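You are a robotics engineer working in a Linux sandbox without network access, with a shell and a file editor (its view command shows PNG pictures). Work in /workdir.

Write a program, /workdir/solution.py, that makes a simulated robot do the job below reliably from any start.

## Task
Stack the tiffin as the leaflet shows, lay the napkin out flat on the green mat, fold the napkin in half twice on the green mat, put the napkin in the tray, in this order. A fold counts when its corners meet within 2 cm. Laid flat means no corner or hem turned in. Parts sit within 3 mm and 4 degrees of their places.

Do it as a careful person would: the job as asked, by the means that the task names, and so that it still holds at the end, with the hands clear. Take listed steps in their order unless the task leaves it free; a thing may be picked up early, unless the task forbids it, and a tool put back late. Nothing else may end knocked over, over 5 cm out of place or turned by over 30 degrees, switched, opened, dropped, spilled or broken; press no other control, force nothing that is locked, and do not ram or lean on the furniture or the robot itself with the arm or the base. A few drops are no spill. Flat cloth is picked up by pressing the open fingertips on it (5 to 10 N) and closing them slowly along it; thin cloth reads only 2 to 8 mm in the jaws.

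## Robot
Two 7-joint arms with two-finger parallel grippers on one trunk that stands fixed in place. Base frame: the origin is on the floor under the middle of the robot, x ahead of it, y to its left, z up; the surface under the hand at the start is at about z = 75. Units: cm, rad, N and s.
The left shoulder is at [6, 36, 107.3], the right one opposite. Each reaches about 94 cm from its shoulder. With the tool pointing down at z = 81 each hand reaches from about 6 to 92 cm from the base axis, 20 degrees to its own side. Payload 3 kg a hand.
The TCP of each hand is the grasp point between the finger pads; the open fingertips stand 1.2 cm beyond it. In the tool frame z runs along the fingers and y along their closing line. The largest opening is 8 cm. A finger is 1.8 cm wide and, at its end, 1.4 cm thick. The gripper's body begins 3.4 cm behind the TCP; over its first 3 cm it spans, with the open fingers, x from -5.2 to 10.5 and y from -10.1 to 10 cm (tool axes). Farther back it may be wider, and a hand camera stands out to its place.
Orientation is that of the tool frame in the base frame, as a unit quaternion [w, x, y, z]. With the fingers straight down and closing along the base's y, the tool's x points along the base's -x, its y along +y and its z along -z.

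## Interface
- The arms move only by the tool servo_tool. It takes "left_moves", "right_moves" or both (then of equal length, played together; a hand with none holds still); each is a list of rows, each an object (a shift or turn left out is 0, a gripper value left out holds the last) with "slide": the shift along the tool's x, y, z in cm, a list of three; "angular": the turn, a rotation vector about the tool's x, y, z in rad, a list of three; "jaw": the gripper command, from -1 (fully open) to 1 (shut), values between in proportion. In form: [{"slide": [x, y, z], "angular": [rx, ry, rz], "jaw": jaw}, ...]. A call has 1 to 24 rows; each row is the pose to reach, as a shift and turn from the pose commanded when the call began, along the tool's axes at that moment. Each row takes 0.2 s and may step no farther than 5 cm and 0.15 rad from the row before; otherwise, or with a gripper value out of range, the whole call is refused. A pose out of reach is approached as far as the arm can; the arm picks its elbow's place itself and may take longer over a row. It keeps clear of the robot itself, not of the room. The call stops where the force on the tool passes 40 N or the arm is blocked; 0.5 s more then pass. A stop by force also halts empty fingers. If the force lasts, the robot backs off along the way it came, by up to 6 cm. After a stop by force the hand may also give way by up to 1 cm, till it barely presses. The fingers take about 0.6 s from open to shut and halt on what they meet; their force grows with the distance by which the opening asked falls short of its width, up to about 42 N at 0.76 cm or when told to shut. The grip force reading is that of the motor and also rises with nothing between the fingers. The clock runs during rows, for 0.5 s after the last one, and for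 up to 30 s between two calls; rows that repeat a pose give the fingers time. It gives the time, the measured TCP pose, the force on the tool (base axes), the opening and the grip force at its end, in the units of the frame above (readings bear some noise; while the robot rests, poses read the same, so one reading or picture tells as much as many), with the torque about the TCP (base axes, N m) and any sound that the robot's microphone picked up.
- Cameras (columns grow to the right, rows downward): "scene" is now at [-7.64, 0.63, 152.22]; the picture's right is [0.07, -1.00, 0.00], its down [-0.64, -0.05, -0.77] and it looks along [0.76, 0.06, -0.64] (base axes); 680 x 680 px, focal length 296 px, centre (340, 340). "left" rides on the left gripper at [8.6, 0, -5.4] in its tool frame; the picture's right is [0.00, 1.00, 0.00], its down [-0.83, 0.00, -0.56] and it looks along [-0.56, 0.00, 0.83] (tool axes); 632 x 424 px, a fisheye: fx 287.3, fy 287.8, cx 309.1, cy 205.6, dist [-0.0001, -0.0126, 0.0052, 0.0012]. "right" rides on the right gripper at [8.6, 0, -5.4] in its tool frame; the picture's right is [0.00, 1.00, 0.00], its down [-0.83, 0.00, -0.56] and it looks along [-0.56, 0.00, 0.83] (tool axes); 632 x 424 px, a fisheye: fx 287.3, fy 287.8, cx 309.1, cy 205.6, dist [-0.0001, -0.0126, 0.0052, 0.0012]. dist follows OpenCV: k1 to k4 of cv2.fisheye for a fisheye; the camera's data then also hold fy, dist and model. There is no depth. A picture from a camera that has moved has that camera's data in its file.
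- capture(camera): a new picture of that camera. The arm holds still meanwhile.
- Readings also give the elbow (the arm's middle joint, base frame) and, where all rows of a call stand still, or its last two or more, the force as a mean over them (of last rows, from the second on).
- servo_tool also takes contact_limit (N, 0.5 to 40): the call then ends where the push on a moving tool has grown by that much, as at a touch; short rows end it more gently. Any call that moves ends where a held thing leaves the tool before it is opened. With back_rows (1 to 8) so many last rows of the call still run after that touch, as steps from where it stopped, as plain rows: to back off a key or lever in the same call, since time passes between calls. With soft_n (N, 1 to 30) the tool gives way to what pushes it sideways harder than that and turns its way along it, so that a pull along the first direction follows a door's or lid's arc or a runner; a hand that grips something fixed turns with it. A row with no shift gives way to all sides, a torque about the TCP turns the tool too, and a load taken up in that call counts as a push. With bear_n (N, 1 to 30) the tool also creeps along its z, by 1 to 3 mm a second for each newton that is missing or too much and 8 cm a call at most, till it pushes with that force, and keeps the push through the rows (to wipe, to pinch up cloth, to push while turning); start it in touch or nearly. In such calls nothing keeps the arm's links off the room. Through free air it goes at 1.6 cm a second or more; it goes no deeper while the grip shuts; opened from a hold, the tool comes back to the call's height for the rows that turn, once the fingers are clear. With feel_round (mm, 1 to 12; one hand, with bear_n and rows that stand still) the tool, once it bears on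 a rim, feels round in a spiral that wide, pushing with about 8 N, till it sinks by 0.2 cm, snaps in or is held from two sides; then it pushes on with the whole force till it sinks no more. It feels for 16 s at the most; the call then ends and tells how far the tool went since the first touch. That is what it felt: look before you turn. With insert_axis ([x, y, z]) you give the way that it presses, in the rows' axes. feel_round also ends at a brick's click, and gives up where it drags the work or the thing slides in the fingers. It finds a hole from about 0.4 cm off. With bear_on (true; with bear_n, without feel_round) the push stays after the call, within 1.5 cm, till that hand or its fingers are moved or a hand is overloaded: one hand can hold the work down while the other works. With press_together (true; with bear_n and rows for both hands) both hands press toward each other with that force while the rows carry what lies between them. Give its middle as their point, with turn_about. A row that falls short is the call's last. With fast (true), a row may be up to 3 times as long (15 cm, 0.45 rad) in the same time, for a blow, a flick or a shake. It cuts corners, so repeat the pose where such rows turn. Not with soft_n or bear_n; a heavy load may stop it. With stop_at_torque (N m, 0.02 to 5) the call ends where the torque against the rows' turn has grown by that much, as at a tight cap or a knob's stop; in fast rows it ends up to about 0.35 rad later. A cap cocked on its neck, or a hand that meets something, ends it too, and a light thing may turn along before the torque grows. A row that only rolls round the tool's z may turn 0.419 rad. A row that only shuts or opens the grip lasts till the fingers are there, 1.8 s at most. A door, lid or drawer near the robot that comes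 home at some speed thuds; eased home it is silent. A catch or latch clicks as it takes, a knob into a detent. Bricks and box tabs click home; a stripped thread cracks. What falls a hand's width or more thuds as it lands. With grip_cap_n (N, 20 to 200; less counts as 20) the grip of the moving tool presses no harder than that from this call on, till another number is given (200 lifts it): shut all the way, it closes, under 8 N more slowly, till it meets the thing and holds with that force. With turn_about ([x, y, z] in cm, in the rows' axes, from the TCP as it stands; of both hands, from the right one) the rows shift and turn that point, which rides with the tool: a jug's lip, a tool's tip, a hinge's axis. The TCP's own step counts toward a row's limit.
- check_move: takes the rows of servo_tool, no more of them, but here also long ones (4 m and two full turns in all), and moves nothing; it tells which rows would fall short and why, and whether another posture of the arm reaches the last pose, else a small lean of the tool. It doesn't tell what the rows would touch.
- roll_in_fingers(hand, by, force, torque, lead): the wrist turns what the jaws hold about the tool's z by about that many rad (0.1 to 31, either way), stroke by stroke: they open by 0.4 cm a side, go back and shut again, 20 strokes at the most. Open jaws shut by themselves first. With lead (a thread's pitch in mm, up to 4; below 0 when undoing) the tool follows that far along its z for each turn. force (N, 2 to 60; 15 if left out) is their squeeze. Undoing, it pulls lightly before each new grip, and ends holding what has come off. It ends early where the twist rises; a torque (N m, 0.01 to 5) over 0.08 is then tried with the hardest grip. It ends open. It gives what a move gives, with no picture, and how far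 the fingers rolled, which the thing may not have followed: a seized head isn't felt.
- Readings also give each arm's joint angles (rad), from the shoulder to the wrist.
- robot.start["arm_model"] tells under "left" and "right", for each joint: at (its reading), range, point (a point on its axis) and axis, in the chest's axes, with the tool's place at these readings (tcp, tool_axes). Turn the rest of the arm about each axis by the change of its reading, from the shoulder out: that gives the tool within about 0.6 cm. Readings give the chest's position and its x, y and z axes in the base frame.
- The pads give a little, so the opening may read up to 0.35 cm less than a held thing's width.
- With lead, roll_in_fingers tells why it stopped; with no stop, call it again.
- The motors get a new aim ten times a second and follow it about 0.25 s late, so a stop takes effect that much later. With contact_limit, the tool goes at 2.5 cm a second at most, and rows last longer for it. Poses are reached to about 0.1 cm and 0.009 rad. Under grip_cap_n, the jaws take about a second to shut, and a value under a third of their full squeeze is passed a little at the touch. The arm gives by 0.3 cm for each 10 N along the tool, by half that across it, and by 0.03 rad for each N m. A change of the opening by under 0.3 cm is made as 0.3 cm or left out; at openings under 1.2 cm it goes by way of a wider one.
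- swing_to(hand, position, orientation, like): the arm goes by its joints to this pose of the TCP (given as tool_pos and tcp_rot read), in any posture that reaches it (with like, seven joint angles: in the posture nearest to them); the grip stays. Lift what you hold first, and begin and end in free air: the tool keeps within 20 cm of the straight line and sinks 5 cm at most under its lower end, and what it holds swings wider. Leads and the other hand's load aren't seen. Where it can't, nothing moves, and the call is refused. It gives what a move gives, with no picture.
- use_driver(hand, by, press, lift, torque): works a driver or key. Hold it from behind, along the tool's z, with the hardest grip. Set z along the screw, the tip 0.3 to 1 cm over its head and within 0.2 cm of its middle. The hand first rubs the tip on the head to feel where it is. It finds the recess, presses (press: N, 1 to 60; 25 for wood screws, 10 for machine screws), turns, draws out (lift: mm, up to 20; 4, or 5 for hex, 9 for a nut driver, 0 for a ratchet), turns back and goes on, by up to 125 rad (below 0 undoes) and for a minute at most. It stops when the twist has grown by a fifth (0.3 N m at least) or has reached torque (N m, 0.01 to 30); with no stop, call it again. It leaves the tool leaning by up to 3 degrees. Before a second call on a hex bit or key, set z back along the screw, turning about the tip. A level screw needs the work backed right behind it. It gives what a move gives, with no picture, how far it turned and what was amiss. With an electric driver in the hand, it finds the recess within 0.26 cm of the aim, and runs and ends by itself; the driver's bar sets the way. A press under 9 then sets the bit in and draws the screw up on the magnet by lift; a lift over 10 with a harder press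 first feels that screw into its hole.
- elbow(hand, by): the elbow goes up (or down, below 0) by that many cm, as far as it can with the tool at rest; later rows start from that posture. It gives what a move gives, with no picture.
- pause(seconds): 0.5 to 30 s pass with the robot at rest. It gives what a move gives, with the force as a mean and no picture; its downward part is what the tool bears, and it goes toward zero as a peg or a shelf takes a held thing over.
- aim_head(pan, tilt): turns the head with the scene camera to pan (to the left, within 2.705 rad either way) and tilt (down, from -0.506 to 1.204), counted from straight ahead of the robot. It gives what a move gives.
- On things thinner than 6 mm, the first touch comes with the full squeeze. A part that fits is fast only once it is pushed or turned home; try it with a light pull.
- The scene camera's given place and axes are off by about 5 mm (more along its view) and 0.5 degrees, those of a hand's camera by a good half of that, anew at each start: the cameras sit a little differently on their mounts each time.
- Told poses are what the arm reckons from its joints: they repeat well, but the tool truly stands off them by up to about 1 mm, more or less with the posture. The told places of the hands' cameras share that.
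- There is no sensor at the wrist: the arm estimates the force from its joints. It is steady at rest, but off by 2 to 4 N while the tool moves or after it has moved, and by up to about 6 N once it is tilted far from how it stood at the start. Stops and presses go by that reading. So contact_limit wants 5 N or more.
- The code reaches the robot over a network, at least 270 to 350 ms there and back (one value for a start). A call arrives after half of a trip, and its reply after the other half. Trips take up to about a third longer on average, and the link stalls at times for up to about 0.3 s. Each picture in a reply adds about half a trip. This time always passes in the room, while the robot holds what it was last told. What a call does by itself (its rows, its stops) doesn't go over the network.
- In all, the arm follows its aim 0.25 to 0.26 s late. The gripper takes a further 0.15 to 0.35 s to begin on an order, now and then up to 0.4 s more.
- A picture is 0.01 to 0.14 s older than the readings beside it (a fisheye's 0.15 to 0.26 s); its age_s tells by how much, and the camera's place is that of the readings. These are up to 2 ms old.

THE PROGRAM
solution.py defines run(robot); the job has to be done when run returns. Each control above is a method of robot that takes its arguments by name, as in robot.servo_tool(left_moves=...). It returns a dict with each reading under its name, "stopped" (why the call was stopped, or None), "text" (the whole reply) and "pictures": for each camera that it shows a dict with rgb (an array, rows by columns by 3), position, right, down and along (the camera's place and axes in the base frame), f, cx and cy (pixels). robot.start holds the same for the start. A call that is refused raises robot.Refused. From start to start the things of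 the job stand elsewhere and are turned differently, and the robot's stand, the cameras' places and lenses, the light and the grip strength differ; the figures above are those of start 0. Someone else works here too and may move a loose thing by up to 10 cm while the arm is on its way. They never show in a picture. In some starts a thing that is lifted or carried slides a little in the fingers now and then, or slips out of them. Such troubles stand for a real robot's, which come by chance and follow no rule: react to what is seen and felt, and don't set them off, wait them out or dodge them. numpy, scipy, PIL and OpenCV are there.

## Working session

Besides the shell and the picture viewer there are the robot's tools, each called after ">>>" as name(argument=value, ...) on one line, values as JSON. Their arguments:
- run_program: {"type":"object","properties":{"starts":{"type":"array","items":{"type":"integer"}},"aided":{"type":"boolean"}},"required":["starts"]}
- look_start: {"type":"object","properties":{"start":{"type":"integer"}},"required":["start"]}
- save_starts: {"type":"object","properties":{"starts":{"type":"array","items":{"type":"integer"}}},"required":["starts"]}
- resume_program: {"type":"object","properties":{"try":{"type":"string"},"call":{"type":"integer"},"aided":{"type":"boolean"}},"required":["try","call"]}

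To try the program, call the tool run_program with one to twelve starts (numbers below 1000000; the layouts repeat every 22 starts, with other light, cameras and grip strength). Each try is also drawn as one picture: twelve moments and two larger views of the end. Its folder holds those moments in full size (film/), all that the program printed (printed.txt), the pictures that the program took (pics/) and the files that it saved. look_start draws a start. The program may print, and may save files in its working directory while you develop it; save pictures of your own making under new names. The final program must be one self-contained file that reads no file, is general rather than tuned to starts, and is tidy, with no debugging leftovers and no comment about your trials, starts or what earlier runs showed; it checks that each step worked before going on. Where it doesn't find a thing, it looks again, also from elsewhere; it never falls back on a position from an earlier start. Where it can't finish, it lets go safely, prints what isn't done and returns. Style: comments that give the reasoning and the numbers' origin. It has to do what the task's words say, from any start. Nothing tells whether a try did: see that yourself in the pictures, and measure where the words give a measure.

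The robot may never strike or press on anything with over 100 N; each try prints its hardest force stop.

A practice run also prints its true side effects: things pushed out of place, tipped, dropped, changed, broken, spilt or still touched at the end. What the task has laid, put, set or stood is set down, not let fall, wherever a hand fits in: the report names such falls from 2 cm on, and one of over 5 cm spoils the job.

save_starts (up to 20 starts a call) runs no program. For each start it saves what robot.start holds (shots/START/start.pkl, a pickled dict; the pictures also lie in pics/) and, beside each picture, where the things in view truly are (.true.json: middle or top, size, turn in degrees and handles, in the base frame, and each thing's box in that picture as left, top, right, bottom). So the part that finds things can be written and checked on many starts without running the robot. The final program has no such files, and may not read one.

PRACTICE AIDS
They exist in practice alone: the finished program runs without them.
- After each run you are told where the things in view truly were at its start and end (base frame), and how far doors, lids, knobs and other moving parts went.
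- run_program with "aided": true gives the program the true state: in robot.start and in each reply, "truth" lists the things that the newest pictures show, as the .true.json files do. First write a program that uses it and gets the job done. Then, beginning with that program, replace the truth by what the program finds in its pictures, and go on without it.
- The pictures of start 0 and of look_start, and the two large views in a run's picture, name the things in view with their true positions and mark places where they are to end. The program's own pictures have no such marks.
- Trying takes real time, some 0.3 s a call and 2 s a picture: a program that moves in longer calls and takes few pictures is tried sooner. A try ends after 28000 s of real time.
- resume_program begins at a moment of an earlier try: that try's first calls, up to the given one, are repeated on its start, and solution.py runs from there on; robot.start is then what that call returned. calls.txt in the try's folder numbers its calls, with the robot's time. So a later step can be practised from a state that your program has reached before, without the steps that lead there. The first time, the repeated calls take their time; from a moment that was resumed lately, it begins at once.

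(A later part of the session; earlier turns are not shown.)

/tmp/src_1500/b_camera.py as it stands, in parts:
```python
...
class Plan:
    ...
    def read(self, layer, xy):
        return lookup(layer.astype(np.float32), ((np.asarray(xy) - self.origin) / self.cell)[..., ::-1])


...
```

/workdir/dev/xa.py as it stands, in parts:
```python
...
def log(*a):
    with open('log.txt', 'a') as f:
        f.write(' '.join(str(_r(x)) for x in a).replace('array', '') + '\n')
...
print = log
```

```bash
cd /workdir; f() { awk '/^> /{on=($2=="fold_along"||$2=="put_in_tray")} on' runs/076_start$1/log.txt | grep -v tpic | sed -e 's/ sides.*max/ max/' -e 's/  */ /g' -e 's/ open [0-9.]*//' | cut -c1-150; }; for s in 185 186 188 190; do echo == $s; f $s; done
```

```text
== 185
> fold_along t659
 . gather True (0.51 5.36)
 @ preiron
 pic37 l t718 75.4,25.1,0.1 75.9,24.6,0.4 75.9,24.7,0.8 76.1,23.2,1.4 top 1.6 max 2.4
 @ ironed
 pic38 l t737 75.4,25.1,0.1 75.9,24.7,0.3 76.0,24.8,0.9 76.3,23.2,1.5 top 1.9 max 2.5
hidden [76.09 24.82 75.79 25.07] shift -0.21
 pic39 l t756 75.4,25.1,0.1 75.9,24.7,0.3 76.0,24.8,0.9 76.4,23.0,1.5 top 1.9 max 2.7
quarter [63.29 23.96 63.29 11.1 76.41 11.1 76.41 24.92] [12.86 13.12 13.81 13.16] [0.11 0.18 0.12 0.58] 0.5 S 0.99 side -1.0 [ 0.37 -1.76]
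drag [-0.54 1.4 ]
 pic40 l t778 75.4,25.1,0.1 75.8,24.9,0.2 75.4,26.0,0.8 75.8,24.4,1.5 top 1.9 max 1.8
quarter [62.77 24.38 63.35 11.73 76.4 12.02 75.78 25.99] [12.66 13.06 13.98 13.1 ] [0.31 0.12 0.17 0.54] 0.6 S 1.0 side -1.0 [ 0.36 -1.47]
spread 1.51
PASS 2 [0.84 0.72 0.45 0.6 0. ] t778
> put_in_tray t778
 pic41 r t787 75.4,25.1,0.1 75.8,24.9,0.2 75.4,26.0,0.8 75.8,24.4,1.5 top 1.9 max 1.8
 !! 800.6 ['stopped in row 6 (right hand): the force on the tool passed its limit at 40 N (the readings are from after the stop); the commanded pose i
 . gather True (8.0 0.46)
 @ taken
 pic42 r t815 75.4,24.8,0.1 75.7,24.5,0.3 75.1,25.6,1.2 75.5,23.9,1.5 top 3.0 max 1.8
 @ released
 pic43 r t838 56.8,-11.7,0.4 57.3,-11.9,0.6 56.3,-12.0,0.7 58.0,-12.5,1.7 top 3.2 max 2.0
 tow turn 1.07 tray ([ 60.44 -21.17] -0.15)
 pic44 r t859 57.0,-12.0,0.4 57.5,-12.1,0.7 56.6,-12.2,0.8 58.2,-12.6,1.7 top 2.3 max 1.9
 pic45 r t861 57.0,-12.0,0.4 57.5,-12.1,0.7 56.6,-12.2,0.8 58.2,-12.6,1.7 top 2.3 max 1.9
quarter [ 56.77 -11.73 52.18 -24.4 63.12 -29.41 69.43 -18.16] [13.47 12.03 12.9 14.19] [0.69 0.11 0.4 0.11] 0.27 S 1.0 side -1.0 [ 1.77 -0.6 ]
REJECT 3 [-0.56 1.1 0.75 0.35 0.43 0.01] t861
 pic46 r t869 57.0,-12.0,0.4 57.5,-12.1,0.7 56.6,-12.2,0.8 58.2,-12.6,1.7 top 2.3 max 1.9
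> fold_along t1284
 . gather True (0.38 5.4)
 @ preiron
 pic58 l t1344 75.6,-3.3,0.7 76.3,-1.7,0.7 75.9,-1.0,1.4 75.6,-2.2,0.7 top 1.6 max 2.4
 @ ironed
 pic59 l t1363 75.6,-3.3,0.7 76.3,-1.7,0.7 76.1,-1.0,1.5 75.6,-2.2,0.7 top 1.6 max 2.5
hidden [76.39 -3.34 76.09 -1.59] shift -1.45
 pic60 r t1390 75.6,-3.3,0.7 76.6,-1.4,0.5 76.2,-1.0,1.4 75.7,-2.2,0.7 top 1.5 max 2.5
quarter [64.37 11.15 62.28 -1.96 76.51 -3.12 76.33 11.17] [13.28 14.28 14.29 11.96] [0.11 0.21 0.88 0.03] 0.37 S 0.95 side 1.0 [-0.28 2.13]
drag [ 0.08 -1.5 ]
 pic61 r t1411 75.7,-3.3,0.5 76.6,-1.6,0.4 76.2,-2.0,1.6 75.7,-2.3,0.5 top 1.7 max 1.9
quarter [64.32 10.89 62.2 -2. 76.47 -3.15 76.45 10.51] [13.06 14.32 13.66 12.13] [0.08 0.28 0.86 0.06] 0.39 S 1.0 side 1.0 [-0.17 0.95]
spread 1.77
PASS 2 [0.98 0.98 0.72 0.39 0.01] t1411
> put_in_tray t1411
 pic62 r t1414 75.7,-3.3,0.5 76.6,-1.6,0.4 76.2,-2.0,1.6 75.7,-2.3,0.5 top 1.7 max 1.9
 . gather True (6.95 0.27)
 @ taken
 pic63 r t1436 75.3,-3.3,0.6 76.0,-1.5,0.6 76.0,-1.7,1.1 75.6,-2.2,0.6 top 4.1 max 1.9
 @ released
 pic64 r t1456 51.4,-17.1,1.0 51.3,-18.5,1.7 51.0,-18.4,2.3 51.8,-18.4,1.6 top 5.4 max 1.9
 tow turn 3.09 tray ([ 60.45 -21.2 ] -0.15)
 pic65 r t1477 52.4,-16.8,0.5 52.1,-18.1,1.4 51.5,-18.3,2.0 52.4,-18.1,1.3 top 4.0 max 2.3
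 pic66 r t1480 52.4,-16.8,0.5 52.1,-18.1,1.4 51.5,-18.3,2.0 52.4,-18.1,1.3 top 4.0 max 2.3
quarter [ 51.48 -17.43 53.85 -30.8 65.82 -30.28 59.27 -18.67] [13.58 11.98 13.33 7.89] [0.87 0.61 2.45 1.24] 0.9 S 0.85 side 1.0 [ 0.37 -0.67]
LENIENT 3 [0.88 0.45 0.36 1.83 1.53 0.42] t1480
Not done, or not within measure: the first fold; laying the folded napkin in the tray.
END 1484.4
== 186
> fold_along t1268
 . gather True (7.75 1.22)
 @ preiron
 pic58 l t1343 76.6,14.7,0.1 75.3,13.4,0.5 75.1,15.4,1.3 73.9,14.7,1.0 top 1.6 max 2.8
 @ ironed
 pic59 l t1362 76.6,14.7,0.1 75.3,13.4,0.5 75.1,15.3,1.2 73.9,14.6,0.9 top 1.7 max 2.8
hidden [77.05 14.48 76.75 13.97] shift 0.42
 pic60 l t1380 76.6,14.7,0.1 75.3,13.4,0.5 75.0,15.4,1.2 73.9,14.7,1.0 top 1.5 max 2.8
quarter [62.39 14.21 64. 1.18 76.31 2.7 76.25 15.26] [13.12 12.4 12.56 13.9 ] [0.44 0.31 0.27 0.82] 0.34 S 1.0 side -1.0 [-1.12 -0.01]
drag [ 1.37 -0.6 ]
 pic61 l t1401 76.7,14.7,0.1 75.3,13.4,0.4 76.4,14.6,1.0 74.0,14.7,0.9 top 1.7 max 2.8
quarter [63.92 14.44 63.88 1.44 76.43 1.98 76.43 15.26] [13. 12.56 13.27 12.53] [0.13 0.28 0.05 0.73] 0.49 S 1.0 side -1.0 [ 0.21 -0.98]
spread 1.32
PASS 2 [0.73 0.4 0.61 0.49 0. ] t1401
> put_in_tray t1401
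 pic62 r t1410 76.7,14.7,0.1 75.3,13.4,0.4 76.4,14.6,1.0 74.0,14.7,0.9 top 1.7 max 2.8
 . gather True (8.0 0.61)
 @ taken
 pic63 r t1436 76.5,14.4,0.1 75.1,13.2,0.4 76.0,13.4,0.5 73.7,13.6,1.0 top 3.8 max 3.0
 @ released
 pic64 r t1453 62.5,-22.5,1.0 61.8,-23.6,1.1 61.2,-23.4,1.4 59.7,-23.7,1.5 top 4.1 max 3.1
 tow turn 0.13 tray ([ 56.31 -30.33] -0.12)
 pic65 r t1471 62.3,-22.5,0.4 61.7,-23.9,0.9 61.5,-23.9,1.4 59.8,-23.8,1.5 top 2.0 max 3.0
 pic66 r t1473 62.3,-22.5,0.4 61.7,-23.9,0.9 61.5,-23.9,1.4 59.8,-23.8,1.5 top 2.0 max 3.0
quarter [ 48.91 -24.52 52.13 -38.23 63.74 -35.81 62.39 -22.55] [14.08 11.86 13.33 13.62] [0.55 0.55 0.16 0.53] 0.78 S 0.95 side -1.0 [-0.71 -1.43]
PASS 3 [-0.52 0.94 0.67 0.41 0.35 0.16] t1473
Not done, or not within measure: laying the napkin flat.
END 1477.3
== 188
> fold_along t932
 . gather True (0.26 5.38)
 @ preiron
 pic49 l t991 75.8,25.5,0.4 75.7,25.0,0.1 75.2,24.7,1.6 75.3,25.4,0.9 top 1.6 max 1.6
 @ ironed
 pic50 l t1009 75.8,25.5,0.4 75.7,25.0,0.1 75.3,24.8,1.1 75.4,25.5,0.9 top 1.4 max 1.1
hidden [75.91 25.62 75.61 24.99] shift 0.52
 pic51 l t1028 75.8,25.5,0.4 75.7,25.0,0.1 75.2,24.8,1.1 75.4,25.5,0.9 top 1.4 max 1.2
quarter [62.71 23.9 64.07 11.25 76.85 12.14 75.38 25.22] [12.72 12.81 13.16 12.74] [0.24 0.27 0.5 0.04] 0.44 S 1.0 side -1.0 [-0.32 -0.54]
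drag [0.57 0.6 ]
 pic52 l t1049 75.8,25.5,0.4 75.7,25.0,0.1 75.6,25.0,1.5 75.4,25.4,0.9 top 1.5 max 1.4
quarter [62.94 23.9 64.08 11.36 76.72 12.28 75.54 25.29] [12.6 12.68 13.06 12.68] [0.07 0.23 0.26 0.09] 0.31 S 1.0 side -1.0 [ 0.1 -0.34]
spread 0.72
PASS 2 [0.4 0.35 0.22 0.31 0. ] t1049
> put_in_tray t1049
 pic53 r t1057 75.8,25.5,0.4 75.7,25.0,0.1 75.6,25.0,1.5 75.4,25.4,0.9 top 1.5 max 1.4
 . gather True (8.0 0.34)
 @ taken
 pic54 r t1077 75.4,25.1,0.5 75.3,24.7,0.1 75.4,24.3,1.9 75.0,24.8,1.1 top 3.7 max 1.8
 @ released
 pic55 r t1100 63.9,-12.0,0.8 63.8,-12.3,0.4 63.6,-13.3,1.8 63.1,-12.8,1.4 top 3.9 max 1.7
 tow turn 0.09 tray ([ 57.98 -19.82] -0.12)
 pic56 r t1119 63.9,-12.2,0.7 63.8,-12.4,0.4 63.6,-13.2,1.7 63.2,-12.8,1.2 top 2.2 max 1.5
 pic57 r t1121 63.9,-12.2,0.7 63.8,-12.4,0.4 63.6,-13.2,1.7 63.2,-12.8,1.2 top 2.2 max 1.5
quarter [ 51.28 -15. 53.39 -28.24 66.53 -24.65 63.23 -12.24] [13.41 13.62 12.84 12.27] [0.08 0.2 0.45 0.07] 0.65 S 1.0 side -1.0 [ 0.16 -0.82]
PASS 3 [-0.08 0.49 0.39 0.26 0.28 0. ] t1121
 < put_in_tray False
 pic58 r t1128 63.9,-12.2,0.7 63.8,-12.4,0.4 63.6,-13.2,1.7 63.2,-12.8,1.2 top 2.2 max 1.5
== 190
> fold_along t703
 . gather True (0.25 7.81)
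 @ preiron
 pic48 l t763 76.4,-13.3,0.2 76.2,-11.8,0.1 76.0,-12.5,1.0 76.2,-13.0,0.3 top 2.0 max 1.5
 @ ironed
 pic49 r t787 76.4,-13.3,0.2 76.2,-11.8,0.1 76.3,-12.7,0.6 76.3,-13.2,0.3 top 2.0 max 1.5
hidden [ 76.75 -12.66 76.45 -10.56] shift -1.75
 pic50 r t807 76.4,-13.3,0.2 76.2,-11.8,0.1 76.4,-12.5,0.7 76.3,-13.2,0.3 top 2.1 max 1.5
quarter [ 64.27 0.82 64.24 -11.81 76.25 -13.04 77.3 0.73] [12.63 12.08 13.81 13.03] [0.21 0.09 0.3 0.6 ] 1.09 S 1.0 side 1.0 [0.22 0.9 ]
spread 2.49
REJECT 2 [1.38 0.75 0.5 1.09 0. ] t807
> put_in_tray t807
 pic51 r t811 76.4,-13.3,0.2 76.2,-11.8,0.1 76.4,-12.5,0.7 76.3,-13.2,0.3 top 2.1 max 1.5
 . gather True (7.81 0.29)
 @ taken
 pic52 r t828 76.4,-12.7,0.4 76.2,-11.5,0.1 75.9,-11.9,0.7 75.4,-12.5,0.3 top 3.6 max 1.3
 @ released
 pic53 r t849 57.1,-23.3,0.9 56.5,-25.2,0.4 57.4,-24.4,1.0 57.6,-23.5,0.8 top 4.7 max 2.1
 tow turn 3.1 tray ([ 60.8 -32.52] 0.23)
 pic54 r t870 57.3,-23.3,0.6 57.1,-25.2,0.4 57.7,-24.7,0.9 57.8,-23.5,0.6 top 3.1 max 1.9
 pic55 r t872 57.3,-23.3,0.6 57.1,-25.2,0.4 57.7,-24.7,0.9 57.8,-23.5,0.6 top 3.1 max 1.9
quarter [ 56.73 -22.81 57.26 -37.7 69.18 -35.96 69.18 -25.83] [14.9 12.04 10.13 12.81] [1.09 1.18 0.14 0.73] 1.2 S 0.79 side 1.0 [1.06 1.09]
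REJECT 3 [0.53 0.89 1.19 1.02 0.74 0.59] t872
 pic56 r t879 57.3,-23.3,0.6 57.1,-25.2,0.4 57.7,-24.7,0.9 57.8,-23.5,0.6 top 3.1 max 1.9
> fold_along t1529
 . gather True (0.23 7.83)
 @ preiron
 pic74 l t1588 75.9,-12.6,0.2 72.4,-8.3,0.2 75.8,-10.9,1.0 75.6,-11.7,0.4 top 1.7 max 5.5
 @ ironed
 pic75 r t1613 75.9,-12.6,0.2 72.4,-8.3,0.2 76.1,-11.1,0.6 75.6,-11.7,0.4 top 1.6 max 5.5
hidden [ 76.3 -12.61 76. -12.12] shift -0.41
 pic76 r t1632 75.9,-12.6,0.3 72.4,-8.2,0.2 76.0,-11.0,0.7 75.6,-11.7,0.4 top 1.5 max 5.6
quarter [ 63.67 1.58 63.36 -11.91 76.07 -12.12 76.12 1.12] [13.49 12.71 13.23 12.46] [0.34 0.04 0.45 0.06] 0.91 S 0.94 side 1.0 [-0.05 1.09]
drag [ 0.1 -1.26]
 pic77 r t1653 75.9,-12.6,0.1 72.4,-8.2,0.2 75.9,-12.0,0.4 75.6,-11.8,0.3 top 1.5 max 5.6
quarter [ 63.81 1.41 63.22 -11.95 75.63 -12.13 76.21 0.7 ] [13.37 12.42 12.85 12.42] [0.24 0.05 0.12 0.07] 0.86 S 0.99 side 1.0 [0.17 0.22]
spread 0.85
PASS 2 [0.47 0.49 0.2 0.86 0.05] t1653
> put_in_tray t1653
 pic78 r t1657 75.9,-12.6,0.1 72.4,-8.2,0.2 75.9,-12.0,0.4 75.6,-11.8,0.3 top 1.5 max 5.6
 . gather True (7.83 0.27)
 @ taken
 pic79 r t1675 75.4,-12.1,0.2 71.5,-7.8,0.3 75.2,-11.2,0.5 75.3,-11.6,0.2 top 3.7 max 5.8
 @ released
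 pic80 r t1696 53.5,-26.4,0.8 57.8,-30.6,0.7 53.6,-27.7,1.1 53.5,-27.0,0.8 top 3.9 max 6.0
 tow turn 3.15 tray ([ 60.86 -32.57] 0.24)
 pic81 r t1717 53.6,-26.1,0.9 57.0,-31.0,0.7 53.6,-27.6,1.3 53.5,-26.8,0.9 top 2.2 max 6.0
 pic82 r t1719 53.6,-26.1,0.9 57.0,-31.0,0.7 53.6,-27.6,1.3 53.5,-26.8,0.9 top 2.2 max 6.0
quarter [ 53.53 -25.76 52.72 -39.75 64.55 -40.74 65.79 -28.35] [14.01 11.87 12.46 12.53] [0.55 0.15 0.28 0.11] 0.65 S 1.0 side 1.0 [ 0.5 -1.63]
LENIENT 3 [0.41 1. 0.63 0.4 0.35 0. ] t1719
Not done, or not within measure: laying the folded napkin in the tray.
END 1723.7
```

```bash
cd /workdir; f() { awk '/^> /{on=($2=="fold_along"||$2=="put_in_tray")} on' runs/076_start$1/log.txt | grep -v tpic | sed -e 's/ sides.*max/ max/' -e 's/  */ /g' -e 's/ open [0-9.]*//' | cut -c1-150; }; for s in 192 197 199 217; do echo == $s; f $s; done; grep -h '!!' runs/076_start*/log.txt | sed -e 's/.*\[//' | cut -c1-90 | sed 's/row [0-9]*/row/g' | sort | uniq -c | sort -rn | head
```

```text
== 192
> fold_along t768
 . gather True (0.5 5.42)
 @ preiron
 pic47 l t828 75.5,24.9,0.1 75.9,24.9,0.1 75.2,25.6,0.9 76.0,24.4,0.9 top 1.8 max 1.4
 @ ironed
 pic48 l t846 75.5,24.9,0.1 75.9,24.9,0.1 75.0,25.4,0.8 76.0,24.4,0.7 top 1.8 max 1.4
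hidden [76.08 24.86 75.78 24.91] shift -0.05
 pic49 l t866 75.5,24.9,0.1 75.9,24.9,0.1 74.9,25.5,0.8 76.0,24.5,0.7 top 1.8 max 1.5
quarter [62.37 23.85 63.24 11.19 76.38 11.68 75.59 25.24] [12.69 13.15 13.58 13.29] [0.25 0.17 0.05 0.65] 0.39 S 1.0 side -1.0 [ 0.37 -0.99]
spread 1.06
PASS 2 [0.59 0.41 0.54 0.39 0. ] t866
> put_in_tray t866
 pic50 r t874 75.5,24.9,0.1 75.9,24.9,0.1 74.9,25.5,0.8 76.0,24.5,0.7 top 1.8 max 1.5
 !! 893.7 ['stopped in row 22 (right hand): the force on the tool passed its limit at 40 N (the readings are from after the stop); the commanded pose 
 . gather True (7.95 0.35)
 @ taken
 pic51 r t896 75.5,24.7,0.1 75.6,24.8,0.1 74.6,25.1,1.2 75.4,23.9,0.7 top 3.3 max 1.5
 @ released
 pic52 r t920 57.9,-9.3,1.2 58.3,-9.4,1.1 56.7,-10.5,1.1 58.0,-10.5,1.1 top 3.5 max 1.9
 tow turn 1.12 tray ([ 60.84 -19.56] -0.1)
 pic53 r t940 58.7,-9.4,0.3 59.1,-9.5,0.4 57.5,-10.7,0.8 58.9,-10.6,0.9 top 2.7 max 2.0
 pic54 r t942 58.7,-9.4,0.3 59.1,-9.5,0.4 57.5,-10.7,0.8 58.9,-10.6,0.9 top 2.7 max 2.0
quarter [ 58.11 -9.39 53.93 -23.47 66.81 -26.18 68.1 -13.2 ] [14.68 13.17 13.04 10.69] [0.72 1.19 0.42 0.14] 0.43 S 0.97 side -1.0 [ 0.94 -1.11]
REJECT 3 [0.38 0.86 1.05 0.83 0.75 0.1 ] t942
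 pic55 r t950 58.7,-9.4,0.3 59.1,-9.5,0.4 57.5,-10.7,0.8 58.9,-10.6,0.9 top 2.7 max 2.0
== 197
> fold_along t1052
 . gather True (7.8 0.24)
 @ preiron
 pic48 l t1125 75.1,15.5,0.7 76.0,14.9,0.1 76.1,15.3,0.6 75.4,15.9,0.1 top 1.5 max 1.2
 @ ironed
 pic49 l t1144 75.2,15.7,0.7 76.0,14.9,0.1 76.1,15.3,0.6 75.3,16.0,0.1 top 1.5 max 1.3
hidden [76.36 15.12 76.06 15.09] shift 0.03
 pic50 l t1164 75.2,15.7,0.7 76.0,14.9,0.1 76.1,15.3,0.6 75.3,16.0,0.1 top 1.5 max 1.3
quarter [62.31 14.44 63.67 1.05 76.77 2.24 75.66 15.78] [13.46 13.15 13.59 13.41] [0.23 0.32 0.35 0.57] 0.43 S 1.0 side -1.0 [-0.14 -0.08]
spread 1.02
PASS 2 [0.57 0.42 0.48 0.43 0. ] t1164
> put_in_tray t1164
 pic51 r t1172 75.2,15.7,0.7 76.0,14.9,0.1 76.1,15.3,0.6 75.3,16.0,0.1 top 1.5 max 1.3
 !! 1191.1 ['stopped in row 22 (right hand): the force on the tool passed its limit at 40 N (the readings are from after the stop); the commanded pose
 . gather True (7.98 0.32)
 @ taken
 pic52 r t1194 74.7,15.6,0.8 75.6,14.9,0.1 75.5,15.3,0.8 74.7,16.0,0.2 top 3.2 max 1.4
 @ released
 pic53 r t1212 59.2,-20.9,1.2 60.7,-20.4,0.4 60.3,-20.4,1.6 59.2,-20.6,0.8 top 2.5 max 1.8
 tow turn 0.59 tray ([ 58.34 -30.91] 0.4)
 pic54 r t1232 59.8,-21.4,1.4 60.7,-20.5,0.4 60.3,-20.6,1.5 59.2,-21.0,0.7 top 2.0 max 1.6
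 pic55 r t1234 59.8,-21.4,1.4 60.7,-20.5,0.4 60.3,-20.6,1.5 59.2,-21.0,0.7 top 2.0 max 1.6
quarter [ 60.37 -20.18 50.17 -30.57 59.84 -39.08 68.93 -30.7 ] [14.56 12.88 12.36 13.57] [0.36 0.47 0.08 0.1 ] 0.32 S 1.0 side -1.0 [-0.6 -0.78]
PASS 3 [0.77 0.58 0.98 0.23 0.3 0. ] t1234
All done.
END 1238.4
== 199
> fold_along t1576
 . gather True (5.39 0.25)
 @ preiron
 pic89 r t1635 76.9,-22.5,0.1 75.6,-22.8,0.7 76.2,-21.4,1.1 75.8,-22.3,0.6 top 2.3 max 1.6
 @ ironed
 pic90 r t1658 77.0,-22.5,0.1 75.7,-22.7,0.6 76.3,-21.4,1.1 75.9,-22.3,0.5 top 2.5 max 1.6
hidden [ 77.81 -22.6 77.51 -22.21] shift -0.32
 pic91 r t1677 77.0,-22.4,0.1 75.7,-22.6,0.7 76.3,-21.3,1.1 75.8,-22.3,0.5 top 2.6 max 1.6
quarter [ 64.21 -8.58 64.2 -21.73 76.84 -22.14 77.11 -9. ] [13.15 12.65 13.14 12.91] [0.5 0.15 0.26 0.22] 0.23 S 0.99 side 1.0 [-0.68 1. ]
drag [ 1.09 -1.04]
 pic92 r t1699 77.1,-22.3,0.1 76.8,-23.2,0.2 77.5,-21.9,1.1 75.9,-22.3,0.5 top 1.7 max 1.8
quarter [ 64.41 -9.63 65.23 -22.26 77.05 -22.67 77.47 -9.18] [12.65 11.83 13.5 13.07] [0.35 0.04 0.55 0.41] 0.41 S 1.0 side 1.0 [0.35 1.07]
spread 1.12
PASS 2 [0.62 0.94 0.46 0.41 0.01] t1699
> put_in_tray t1699
 pic93 r t1702 77.1,-22.3,0.1 76.8,-23.2,0.2 77.5,-21.9,1.1 75.9,-22.3,0.5 top 1.7 max 1.8
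 . gather True (5.39 0.38)
 @ taken
 pic94 r t1723 76.9,-22.2,0.1 76.2,-22.5,0.5 77.0,-21.3,1.4 75.9,-22.1,0.4 top 3.4 max 1.7
 @ released
 pic95 r t1748 50.9,-36.9,1.1 52.2,-36.3,0.7 51.0,-36.6,1.8 50.8,-46.7,1.1 top 4.7 max 10.5
 tow turn 3.08 tray ([ 60.62 -39.35] -0.04)
 pic96 r t1770 50.8,-36.9,0.8 52.1,-36.4,0.8 50.8,-37.0,1.7 50.3,-47.0,1.2 top 3.9 max 10.8
 pic97 r t1772 50.8,-36.9,0.8 52.1,-36.4,0.8 50.8,-37.0,1.7 50.3,-47.0,1.2 top 3.9 max 10.8
quarter [ 51.76 -35.55 50.53 -47.36 65.12 -49.66 61.65 -39.95] [11.88 14.77 10.31 10.83] [1.09 0.16 2.13 1.7 ] 0.91 S 0.9 side 1.0 [-2.94 -5.01]
REJECT 3 [0.98 3.42 1.1 0.96 1.33 0.28] t1772
 pic98 r t1777 50.8,-36.9,0.8 52.1,-36.4,0.8 50.8,-37.0,1.7 50.3,-47.0,1.2 top 3.9 max 10.8
Giving up: the napkin does not come to lie flat.
Not done, or not within measure: laying the napkin flat; the first fold; the second fold; laying the folded napkin in the tray.
END 1781.1
== 217
> fold_along t1417
 . gather True (0.49 5.4)
 @ preiron
 pic57 l t1477 75.8,34.0,2.0 75.9,34.7,0.3 76.1,35.2,0.5 75.4,34.6,1.5 top 2.0 max 1.9
 @ ironed
 pic58 l t1496 75.8,34.3,1.5 75.9,34.7,0.3 76.1,35.2,0.5 75.5,34.8,1.2 top 1.5 max 1.4
hidden [76.06 34.83 75.76 34.72] shift 0.09
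 pic59 l t1515 75.8,34.3,1.7 75.9,34.7,0.3 76.1,35.2,0.5 75.5,34.7,1.3 top 1.7 max 1.5
quarter [62.5 34.34 63.1 21.16 76.21 21.62 75.69 34.84] [13.19 13.12 13.23 13.2 ] [0.4 0.15 0.02 0.08] 0.17 S 1.0 side -1.0 [ 0.1 -0.45]
spread 0.52
PASS 2 [0.29 0.14 0.33 0.17 0.01] t1515
> put_in_tray t1515
 pic60 r t1524 75.8,34.3,1.7 75.9,34.7,0.3 76.1,35.2,0.5 75.5,34.7,1.3 top 1.7 max 1.5
 !! 1541.7 ['stopped in row 3 (left hand): the force on the tool passed its limit at 40 N (the readings are from after the stop); the commanded pose i
 !! 1550.0 ['stopped in row 20 (left hand): the force on the tool passed its limit at 40 N (the readings are from after the stop); the commanded pose 
 !! 1553.1 ['stopped in row 1 (left hand): the force on the tool passed its limit at 40 N (the readings are from after the stop); the commanded pose i
 . gather True (0.5 7.99)
 @ taken
 pic61 l t1556 75.6,33.9,1.9 75.8,34.7,0.4 75.9,35.2,0.6 75.3,34.5,1.4 top 3.6 max 1.9
 @ released
 pic62 l t1575 57.4,-3.6,3.0 56.6,-2.2,2.4 56.6,-2.2,2.8 56.5,-3.5,2.4 top 3.0 max 1.7
 tow turn 0.69 tray ([ 54.86 -12.6 ] -0.54)
 pic63 r t1599 58.3,-3.9,2.8 56.7,-2.3,2.1 56.6,-2.2,2.9 57.4,-4.0,2.2 top 2.9 max 2.4
 pic64 r t1602 58.3,-3.9,2.8 56.7,-2.3,2.1 56.6,-2.2,2.9 57.4,-4.0,2.2 top 2.9 max 2.4
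quarter [ 56.61 -0.97 47.18 -11.23 56.92 -21.18 65.43 -10.93] [13.93 13.92 13.32 13.31] [0.8 1.19 0.34 0.38] 0.49 S 0.86 side -1.0 [ 1.59 -2.31]
LENIENT 3 [ 1.27 1.65 0.58 -0.11 0.75 0.4 ] t1602
Not done, or not within measure: laying the napkin flat; laying the folded napkin in the tray.
END 1606.7
      8 'stopped in row (left hand): the force on the tool passed its limit at 40 N (the reading
      6 'stopped in row (right hand): the force on the tool passed its limit at 40 N (the readin
      6 'stopped in row (left hand): the force on the tool passed its limit at 40 N (the readin
      4 'stopped in row (right hand): the force on the tool passed its limit at 40 N (the readi
      4 'left hand out of reach, approached as far as the arm can: row (row: the arm would mee
      3 'stopped in row (left hand): the held thing left the tool; the commanded pose is now the
      3 'stopped in row (left hand): the held thing left the tool; the commanded pose is now th
      3 'right hand out of reach, approached as far as the arm can: row (row: the arm would me
      2 'stopped in row (left hand): the arm was blocked (arm near the other arm); the commanded
      2 'heard: thud', 'stopped in row (left hand): the held thing left the tool; the commanded 
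```

```bash
cd /workdir; cat src/a_core.py | sed -n 1,170p
```

```text
"""Stack the tiffin, lay the napkin flat on the mat, fold it twice and put it in the tray.

Units are cm, rad and N, in the base frame. A hand's pose is [x, y, z, yaw, tx, ty]: the TCP, the turn
about the vertical (0: closing along y, camera towards the robot) and the lean of the fingers towards
(tx, ty). Yaw is not wrapped, so that a turn always goes the way that the wrist can follow.
"""
import collections
import itertools
import math

import cv2
import numpy as np
from scipy import interpolate, ndimage, optimize, spatial
from scipy.spatial.transform import Rotation

PI = math.pi
HANDS = ('left', 'right')
OTHER = {'left': 'right', 'right': 'left'}
SIDE = {'left': 1.0, 'right': -1.0}
SHOULDER = {'left': np.array([6.0, 36.0, 107.3]), 'right': np.array([6.0, -36.0, 107.3])}
TABLE = 75.0    # given with the task
MAT = 75.2      # the mat is 2 mm thick
TIP = 1.35      # the TCP stands this high over a surface when the fingertips touch it


class GiveUp(Exception):
    """A step cannot be finished."""


# ---------------------------------------------------------------- geometry

def unit(v):
    v = np.asarray(v, float)
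    return v / (np.linalg.norm(v) + 1e-12)


def heading(angle):
    return np.array([math.cos(angle), math.sin(angle)])


def bearing(v):
    return math.atan2(v[1], v[0])


def across(v):
    """v turned a quarter to the left."""
    return np.array([-v[1], v[0]])


def dist(a, b):
    return float(np.linalg.norm(np.asarray(a, float) - b))


def nearest_turn(angle, to, period=2 * PI):
    return to + (angle - to + period / 2) % period - period / 2


def pose(xy, z, yaw=0.0, lean=(0.0, 0.0)):
    return np.array([xy[0], xy[1], z, yaw, lean[0], lean[1]], float)


def shifted(p, xy=(0.0, 0.0), z=None):
    """The pose moved sideways by xy and, if given, to the height z."""
    return pose(p[:2] + xy, p[2] if z is None else z, p[3], p[4:])


def tool_axes(p):
    turn = Rotation.from_rotvec([p[5], -p[4], 0.0]) * Rotation.from_rotvec([0.0, 0.0, p[3]])
    return turn.as_matrix() * [-1.0, 1.0, -1.0]


def pose_from(position, quaternion, yaw_near):
    axes = Rotation.from_quat([*quaternion[1:], quaternion[0]]).as_matrix()
    lean = unit(axes[:2, 2]) * math.acos(np.clip(-axes[2, 2], -1, 1))
    upright = Rotation.from_rotvec([-lean[1], lean[0], 0.0]).as_matrix() @ axes
    return pose(position, position[2], nearest_turn(bearing(-upright[:2, 0]), yaw_near), lean)


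# ---------------------------------------------------------------- motion

class Arms:
    """Moves the hands through poses in the base frame."""

    def __init__(self, robot):
        self.robot = robot
        self.at = {hand: np.zeros(6) for hand in HANDS}
        self.shut = {hand: False for hand in HANDS}
        self.note(robot.start)

    def note(self, reply):
        self.reply = reply
        for hand in HANDS:
            self.at[hand] = pose_from(reply[hand + '_tool_pos'], reply[hand + '_tcp_rot'], self.at[hand][3])
        return reply

    def call(self, control, goals, **arguments):
        """Calls a control that takes the hands to {hand: pose}. False if it was refused or stopped."""
        try:
            reply = control(**arguments)
        except self.robot.Refused:
            return False
        self.at.update(goals)       # these tell how far round the wrists have gone
        return not self.note(reply)['stopped']

    def width(self, hand):
        return self.reply[hand + '_gripper_width']

    def holds(self, hand):
        """Shut on nothing the jaws read 0; cloth or a tin's wall keeps them 1.5 mm or more apart."""
        return self.shut[hand] and self.width(hand) > 0.05

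    def play(self, rows, **options):
        """Plays {hand: [(pose, opening or None), ...]}. False if a call was stopped."""
        lead_in = self.between([self.at[hand] for hand in rows], [path[0][0] for path in rows.values()], 4.6)[:-1]
        rows = {hand: [(poses[i], None) for poses in lead_in] + list(rows[hand]) for i, hand in enumerate(rows)}
        base = {hand: self.at[hand] for hand in rows}
        for first in range(0, len(next(iter(rows.values()))), 24):
            moves = {}
            for hand, path in rows.items():
                axes = tool_axes(base[hand])
                moves[hand + '_moves'] = part = []
                for p, opening in path[first:first + 24]:
                    part.append({'slide': (axes.T @ (p[:3] - base[hand][:3])).tolist(),
                                 'angular': Rotation.from_matrix(axes.T @ tool_axes(p)).as_rotvec().tolist()})
                    if opening is not None:
                        part[-1]['jaw'] = float(np.clip(1 - opening / 4, -1, 1))
                        self.shut[hand] = opening == 0
                base[hand] = p
            if not self.call(self.robot.servo_tool, base, **moves, **options):
                return False
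        return True

    @staticmethod
    def between(start, end, step):
        """The hands' poses on the way from start to end, in steps that a row can take."""
        start, change = np.array(start), np.array(end) - start
        shift = np.linalg.norm(change[:, :3], axis=1).max()
        turn = (np.abs(change[:, 3]) + np.linalg.norm(change[:, 4:], axis=1)).max()
        count = max(1, math.ceil(shift / step - 1e-6), math.ceil(turn / 0.14 - 1e-6))
        return [start + change * k / count for k in range(1, count + 1)]

    def move(self, ways, step=4.5, opening=None, **options):
        """Takes the hands through {hand: [pose, ...]}, in rows of up to `step` cm. True if they got there.

        The hands pass their n-th poses together. The last row is drawn out, so that the arm has
        settled when the call ends and its reading can stand for the commanded pose.
        """
        points = [np.array([self.at[hand] for hand in ways])]
        for leg in range(max(len(way) for way in ways.values())):
            points += self.between(points[-1], [way[min(leg, len(way) - 1)] for way in ways.values()], step)
        last = points[-1] - points[-2]
        if np.abs(last[:, :3]).max() > 1.0 or np.abs(last[:, 3:]).max() > 0.04:
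            points[-1:] = [points[-1] - last * rest for rest in (0.4, 0.1, 0.0)]
        return self.play({hand: [(p[i], opening) for p in points[1:]] for i, hand in enumerate(ways)}, **options) \
            and all(dist(self.at[hand][:3], way[-1][:3]) < 2.0 for hand, way in ways.items())

    def go(self, hand, *way, **options):
        return self.move({hand: way}, **options)

    def rise(self, hands, z, **options):
        return self.move({hand: [shifted(self.at[hand], z=max(z, self.at[hand][2]))] for hand in hands}, **options)

    def touch(self, hands, z):
        """Lowers the hands to z at most, 1.5 cm a second, till they meet something. True if they did."""
        return not self.move({hand: [shifted(self.at[hand], z=z)] for hand in hands}, step=0.3, contact_limit=5)

    def jaws(self, hands, *openings, **options):
        return self.play({hand: [(self.at[hand], opening) for opening in openings] for hand in hands}, **options)
```

```bash
cd /workdir; cat > /tmp/an.py <<'E'
import re,glob,numpy as np
np.set_printoptions(suppress=True,linewidth=220,precision=1)
for f in sorted(glob.glob('runs/076_start*/log.txt')):
    L=open(f).read().split('\n'); s=f.split('start')[1][:3]
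    pic=None; sq=None
    for i,l in enumerate(L):
        m=re.match(r'\s+pic(\d+) . t(\d+) (\S+) (\S+) (\S+) (\S+) open (\S+) top (\S+)',l)
        if m: pic=(int(m[1]),np.array([[float(x) for x in m[k].split(',')] for k in range(3,7)]),m[7],m[8])
        if l.startswith('square'): sq=l
        if re.match(r'(PASS|LENIENT) 0',l):
            c=pic[1]; o=np.argsort(np.arctan2(*(c[:,:2]-c[:,:2].mean(0)).T[::-1])); c=c[o]
            print(s,'FLAT pic',pic[0],l[:22],'z',c[:,2],'sides',np.linalg.norm(c[:,:2]-np.roll(c[:,:2],-1,0),axis=1),'top',pic[3],re.sub(r' +',' ',sq[sq.index(']')+1:])); order=o
        if re.match(r'(PASS|LENIENT|REJECT) 1',l):
            c=pic[1][order]
            print('     F1 pic',pic[0],re.sub(r' +',' ',l),'R top-bot',c[1]-c[0],'L',c[2]-c[3], 'ovh', re.search(r'S \S+ (\S+)',L[i-1])[1])
            k=[j for j in range(i,min(i+6,len(L))) if L[j].strip().startswith('pic')]
            if k and 'ironed' in L[k[-1]-1]:
                m=re.match(r'\s+pic(\d+) . t(\d+) (\S+) (\S+) (\S+) (\S+)',L[k[-1]]); c=np.array([[float(x) for x in m[k].split(',')] for k in range(3,7)])[order]
                print('          ironed',c[1]-c[0],c[2]-c[3])
E
python3 /tmp/an.py
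```

```text
178 FLAT pic 42 PASS 0 [0.92] t1110 z [0.1 0.1 1.6 0.1] sides [25.3 26.6 25.2 25.3] top 1.6  [0.7 1.1 0.84 0.18] 20.59 rough 0.92 shear -0.82
     F1 pic 43 PASS 1 [-0.19 0.28 0.22 0.44 0. ] t1180 R top-bot [ 1.  -1.  -0.6] L [-0.4 -0.7  1.5] ovh -0.27
          ironed [ 1.1 -1.  -0.6] [ 0.2 -0.4  1. ]
180 FLAT pic 66 PASS 0 [0.65] t1304 z [1.6 0.6 0.7 1. ] sides [25.7 26.7 26.2 25.5] top 1.6  [0.62 0.78 0.46 0.7 ] 18.04 rough 0.65 shear -1.11
     F1 pic 67 PASS 1 [0.01 0.37 0.49 0.34 0. ] t1373 R top-bot [ 1.4 -2.1  0.6] L [ 0.6 -1.5  1.3] ovh -0.43
          ironed [ 1.3 -2.   0.8] [ 0.7 -0.9  0.9]
182 FLAT pic 33 PASS 0 [0.75] t445 z [1.  0.1 1.1 0.4] sides [26.2 26.7 26.3 26.6] top 1.1  [0.28 0.27 0.9 0.44] 14.77 rough 0.75 shear -1.51
     F1 pic 34 REJECT 1 [-0.27 0.87 1.14 0.46 0. ] t516 R top-bot [ 0.3 -0.7  0. ] L [ 0.  -1.1  1.1] ovh -0.52
182 FLAT pic 40 PASS 0 [0.64] t802 z [1.  0.1 1.4 0.1] sides [26.2 26.3 27.  27. ] top 1.4  [0.66 0.77 0.75 0.14] 19.61 rough 0.64 shear -0.54
     F1 pic 41 PASS 1 [-0.25 0.54 0.26 0.3 0. ] t874 R top-bot [ 0.1 -0.6  0.5] L [ 0.2 -0.9  1.1] ovh -0.38
          ironed [-0.1 -0.4  0.3] [ 0.2 -1.   0.7]
182 FLAT pic 57 LENIENT 0 [1.32] t1394 z [0.5 0.3 1.2 0.1] sides [26.7 26.6 24.3 24.3] top 1.2  [1.59 0. 0.68 0.53] 11.24 rough 1.32 shear -0.23
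184 FLAT pic 77 PASS 0 [0.99] t995 z [0.2 0.2 1.2 0.1] sides [25.4 26.4 26.4 26.3] top 1.3  [0.24 0.36 1.19 0.42] 20.6 rough 0.99 shear -1.16
     F1 pic 78 PASS 1 [-0.09 0.9 0.4 0.77 0. ] t1056 R top-bot [-0.1 -0.9  0.3] L [ 0.5 -1.8  0.9] ovh -1.11
          ironed [-0.2 -0.8  0.1] [ 0.9 -1.5  0.5]
184 FLAT pic 90 LENIENT 0 [2.25] t1545 z [0.9 1.3 0.2 0.5] sides [26.2 22.2 25.9 26.9] top 1.3  [0.39 0.58 1.51 2.7 ] 28.33 rough 2.25 shear 1.02
     F1 pic 91 PASS 1 [0.15 0.37 0.53 0.45 0. ] t1608 R top-bot [0.3 1.6 1.9] L [ 0.2 -1.6  0.1] ovh 0.57
          ironed [0.4 1.1 1.7] [ 0.6 -0.4 -0.1]
185 FLAT pic 33 PASS 0 [0.69] t549 z [0.8 0.5 0.4 0.7] sides [26.5 27.1 26.5 26.6] top 0.9  [0.29 0.36 0.53 0.82] 16.38 rough 0.69 shear -0.32
     F1 pic 34 PASS 1 [-0.17 0.52 0.34 0.45 0. ] t621 R top-bot [ 0.3 -0.9  0.9] L [ 0.5 -0.4  0.8] ovh -0.07
          ironed [ 0.4 -0.5  0.6] [ 0.6 -0.6  0.7]
185 FLAT pic 54 PASS 0 [0.74] t1174 z [0.1 1.  1.  0.6] sides [24.9 27.4 26.1 25.9] top 1.2  [0.46 0.88 0.46 0.48] 12.51 rough 0.74 shear -1.0
     F1 pic 55 LENIENT 1 [0.47 1.08 0.88 0.27 0. ] t1246 R top-bot [ 0.1 -1.3  0.9] L [ 1.1 -1.2  0.8] ovh -1.36
          ironed [-0.1 -1.1  0.4] [ 1.4 -1.3  0.6]
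186 FLAT pic 54 LENIENT 0 [1.05] t1160 z [0.1 0.1 0.1 0.1] sides [26.3 25.8 26.3 26. ] top 1.2  [0.84 0.63 1.26 0.73] 19.64 rough 1.05 shear 0.58
     F1 pic 55 PASS 1 [0.65 0.44 0.66 0.42 0. ] t1227 R top-bot [-0.5  1.1 -0.4] L [ 0.7  0.9 -0.9] ovh 0.19
          ironed [-0.9  1.5 -0.3] [ 1.1  1.  -0.7]
188 FLAT pic 45 PASS 0 [0.51] t825 z [0.6 0.5 1.3 0.1] sides [26.4 27.  26.4 26.9] top 1.4  [0.29 0.58 0.46 0.41] 12.71 rough 0.51 shear 0.33
     F1 pic 46 PASS 1 [0.3 0.65 0.59 0.57 0. ] t896 R top-bot [1.2 1.3 0.8] L [-0.5  0.5  1.5] ovh 0.51
          ironed [1.4 1.2 0.5] [-0.5  0.5  0.9]
190 FLAT pic 44 PASS 0 [0.83] t597 z [0.1 0.7 0.8 0.1] sides [26.4 24.6 26.2 26.5] top 1.6  [0.86 0. 0.39 0.73] 19.9 rough 0.83 shear -2.34
     F1 pic 45 PASS 1 [0.07 0.96 0.85 0.49 0. ] t661 R top-bot [ 0.4 -1.   0.5] L [ 0.9 -2.   0.8] ovh -0.83
          ironed [ 0.4 -0.9  0.5] [ 1.4 -1.8  0.7]
190 FLAT pic 70 PASS 0 [0.95] t1417 z [0.1 0.1 0.9 0.1] sides [26.6 24.7 26.3 25.2] top 1.2  [0.37 1.15 0.46 0.95] 22.85 rough 0.95 shear 0.06
     F1 pic 71 PASS 1 [0.09 0.44 0.29 0.27 0. ] t1487 R top-bot [ 0.4 -1.3 -0.5] L [ 0.3 -1.4  0.5] ovh -0.63
          ironed [ 0.4 -0.7 -0.2] [ 0.4 -1.3  0.3]
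192 FLAT pic 40 PASS 0 [0.93] t508 z [0.4 1.3 0.1 1. ] sides [26.4 26.6 26.8 26.6] top 1.3  [0.58 0. 0. 1.12] 15.1 rough 0.93 shear -0.24
192 FLAT pic 43 PASS 0 [0.89] t651 z [0.1 0.5 0.1 0.1] sides [26.8 27.3 27.2 27.4] top 1.0  [0.73 0.24 0.17 1.07] 15.47 rough 0.89 shear -0.1
     F1 pic 44 PASS 1 [-0.08 0.4 0.31 0.43 0. ] t731 R top-bot [0.4 0.  0.3] L [0.4 0.  0.4] ovh 0.0
          ironed [0.3 0.1 0.1] [ 0.3 -0.2  0.1]
197 FLAT pic 44 PASS 0 [0.7] t939 z [0.1 0.9 1.7 0.9] sides [27.  26.2 25.7 26.6] top 1.7  [0.36 0.84 0.35 0.51] 19.28 rough 0.7 shear -0.01
     F1 pic 45 PASS 1 [-0.16 0.35 0.42 0.29 0. ] t1009 R top-bot [0.9 0.5 0.1] L [-0.6  0.1  1.9] ovh 0.04
          ironed [0.9 0.5 0.1] [-0.4  0.1  1.6]
199 FLAT pic 84 PASS 0 [0.83] t1428 z [0.1 0.1 1.5 0.1] sides [25.  26.5 25.9 26.5] top 1.5  [0.42 1. 0.88 0.65] 16.73 rough 0.83 shear -0.75
199 FLAT pic 85 LENIENT 0 [1.21] t1467 z [0.1 0.1 1.5 0.1] sides [25.2 27.  23.5 26.8] top 1.5  [0.3 0.92 0.95 0.65] 14.05 rough 1.21 shear -0.3
     F1 pic 86 PASS 1 [0.08 0.65 0.45 0.66 0. ] t1538 R top-bot [ 1.6 -1.1 -0.8] L [ 0.7 -1.   1.2] ovh -0.25
          ironed [ 1.2 -0.1 -0.6] [ 0.6 -0.9  1.4]
217 FLAT pic 53 LENIENT 0 [1.84] t1301 z [0.2 0.1 0.1 0.3] sides [26.3 25.2 24.7 27. ] top 1.4  [0.95 0.32 2.21 1.15] 24.21 rough 1.84 shear -0.03
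     F1 pic 54 PASS 1 [-0.07 0.39 0.26 0.13 0. ] t1379 R top-bot [-0.2  1.4  0.3] L [0.7 0.4 0. ] ovh 0.16
          ironed [-0.6  1.7 -0.1] [0.2 0.2 0. ]
```

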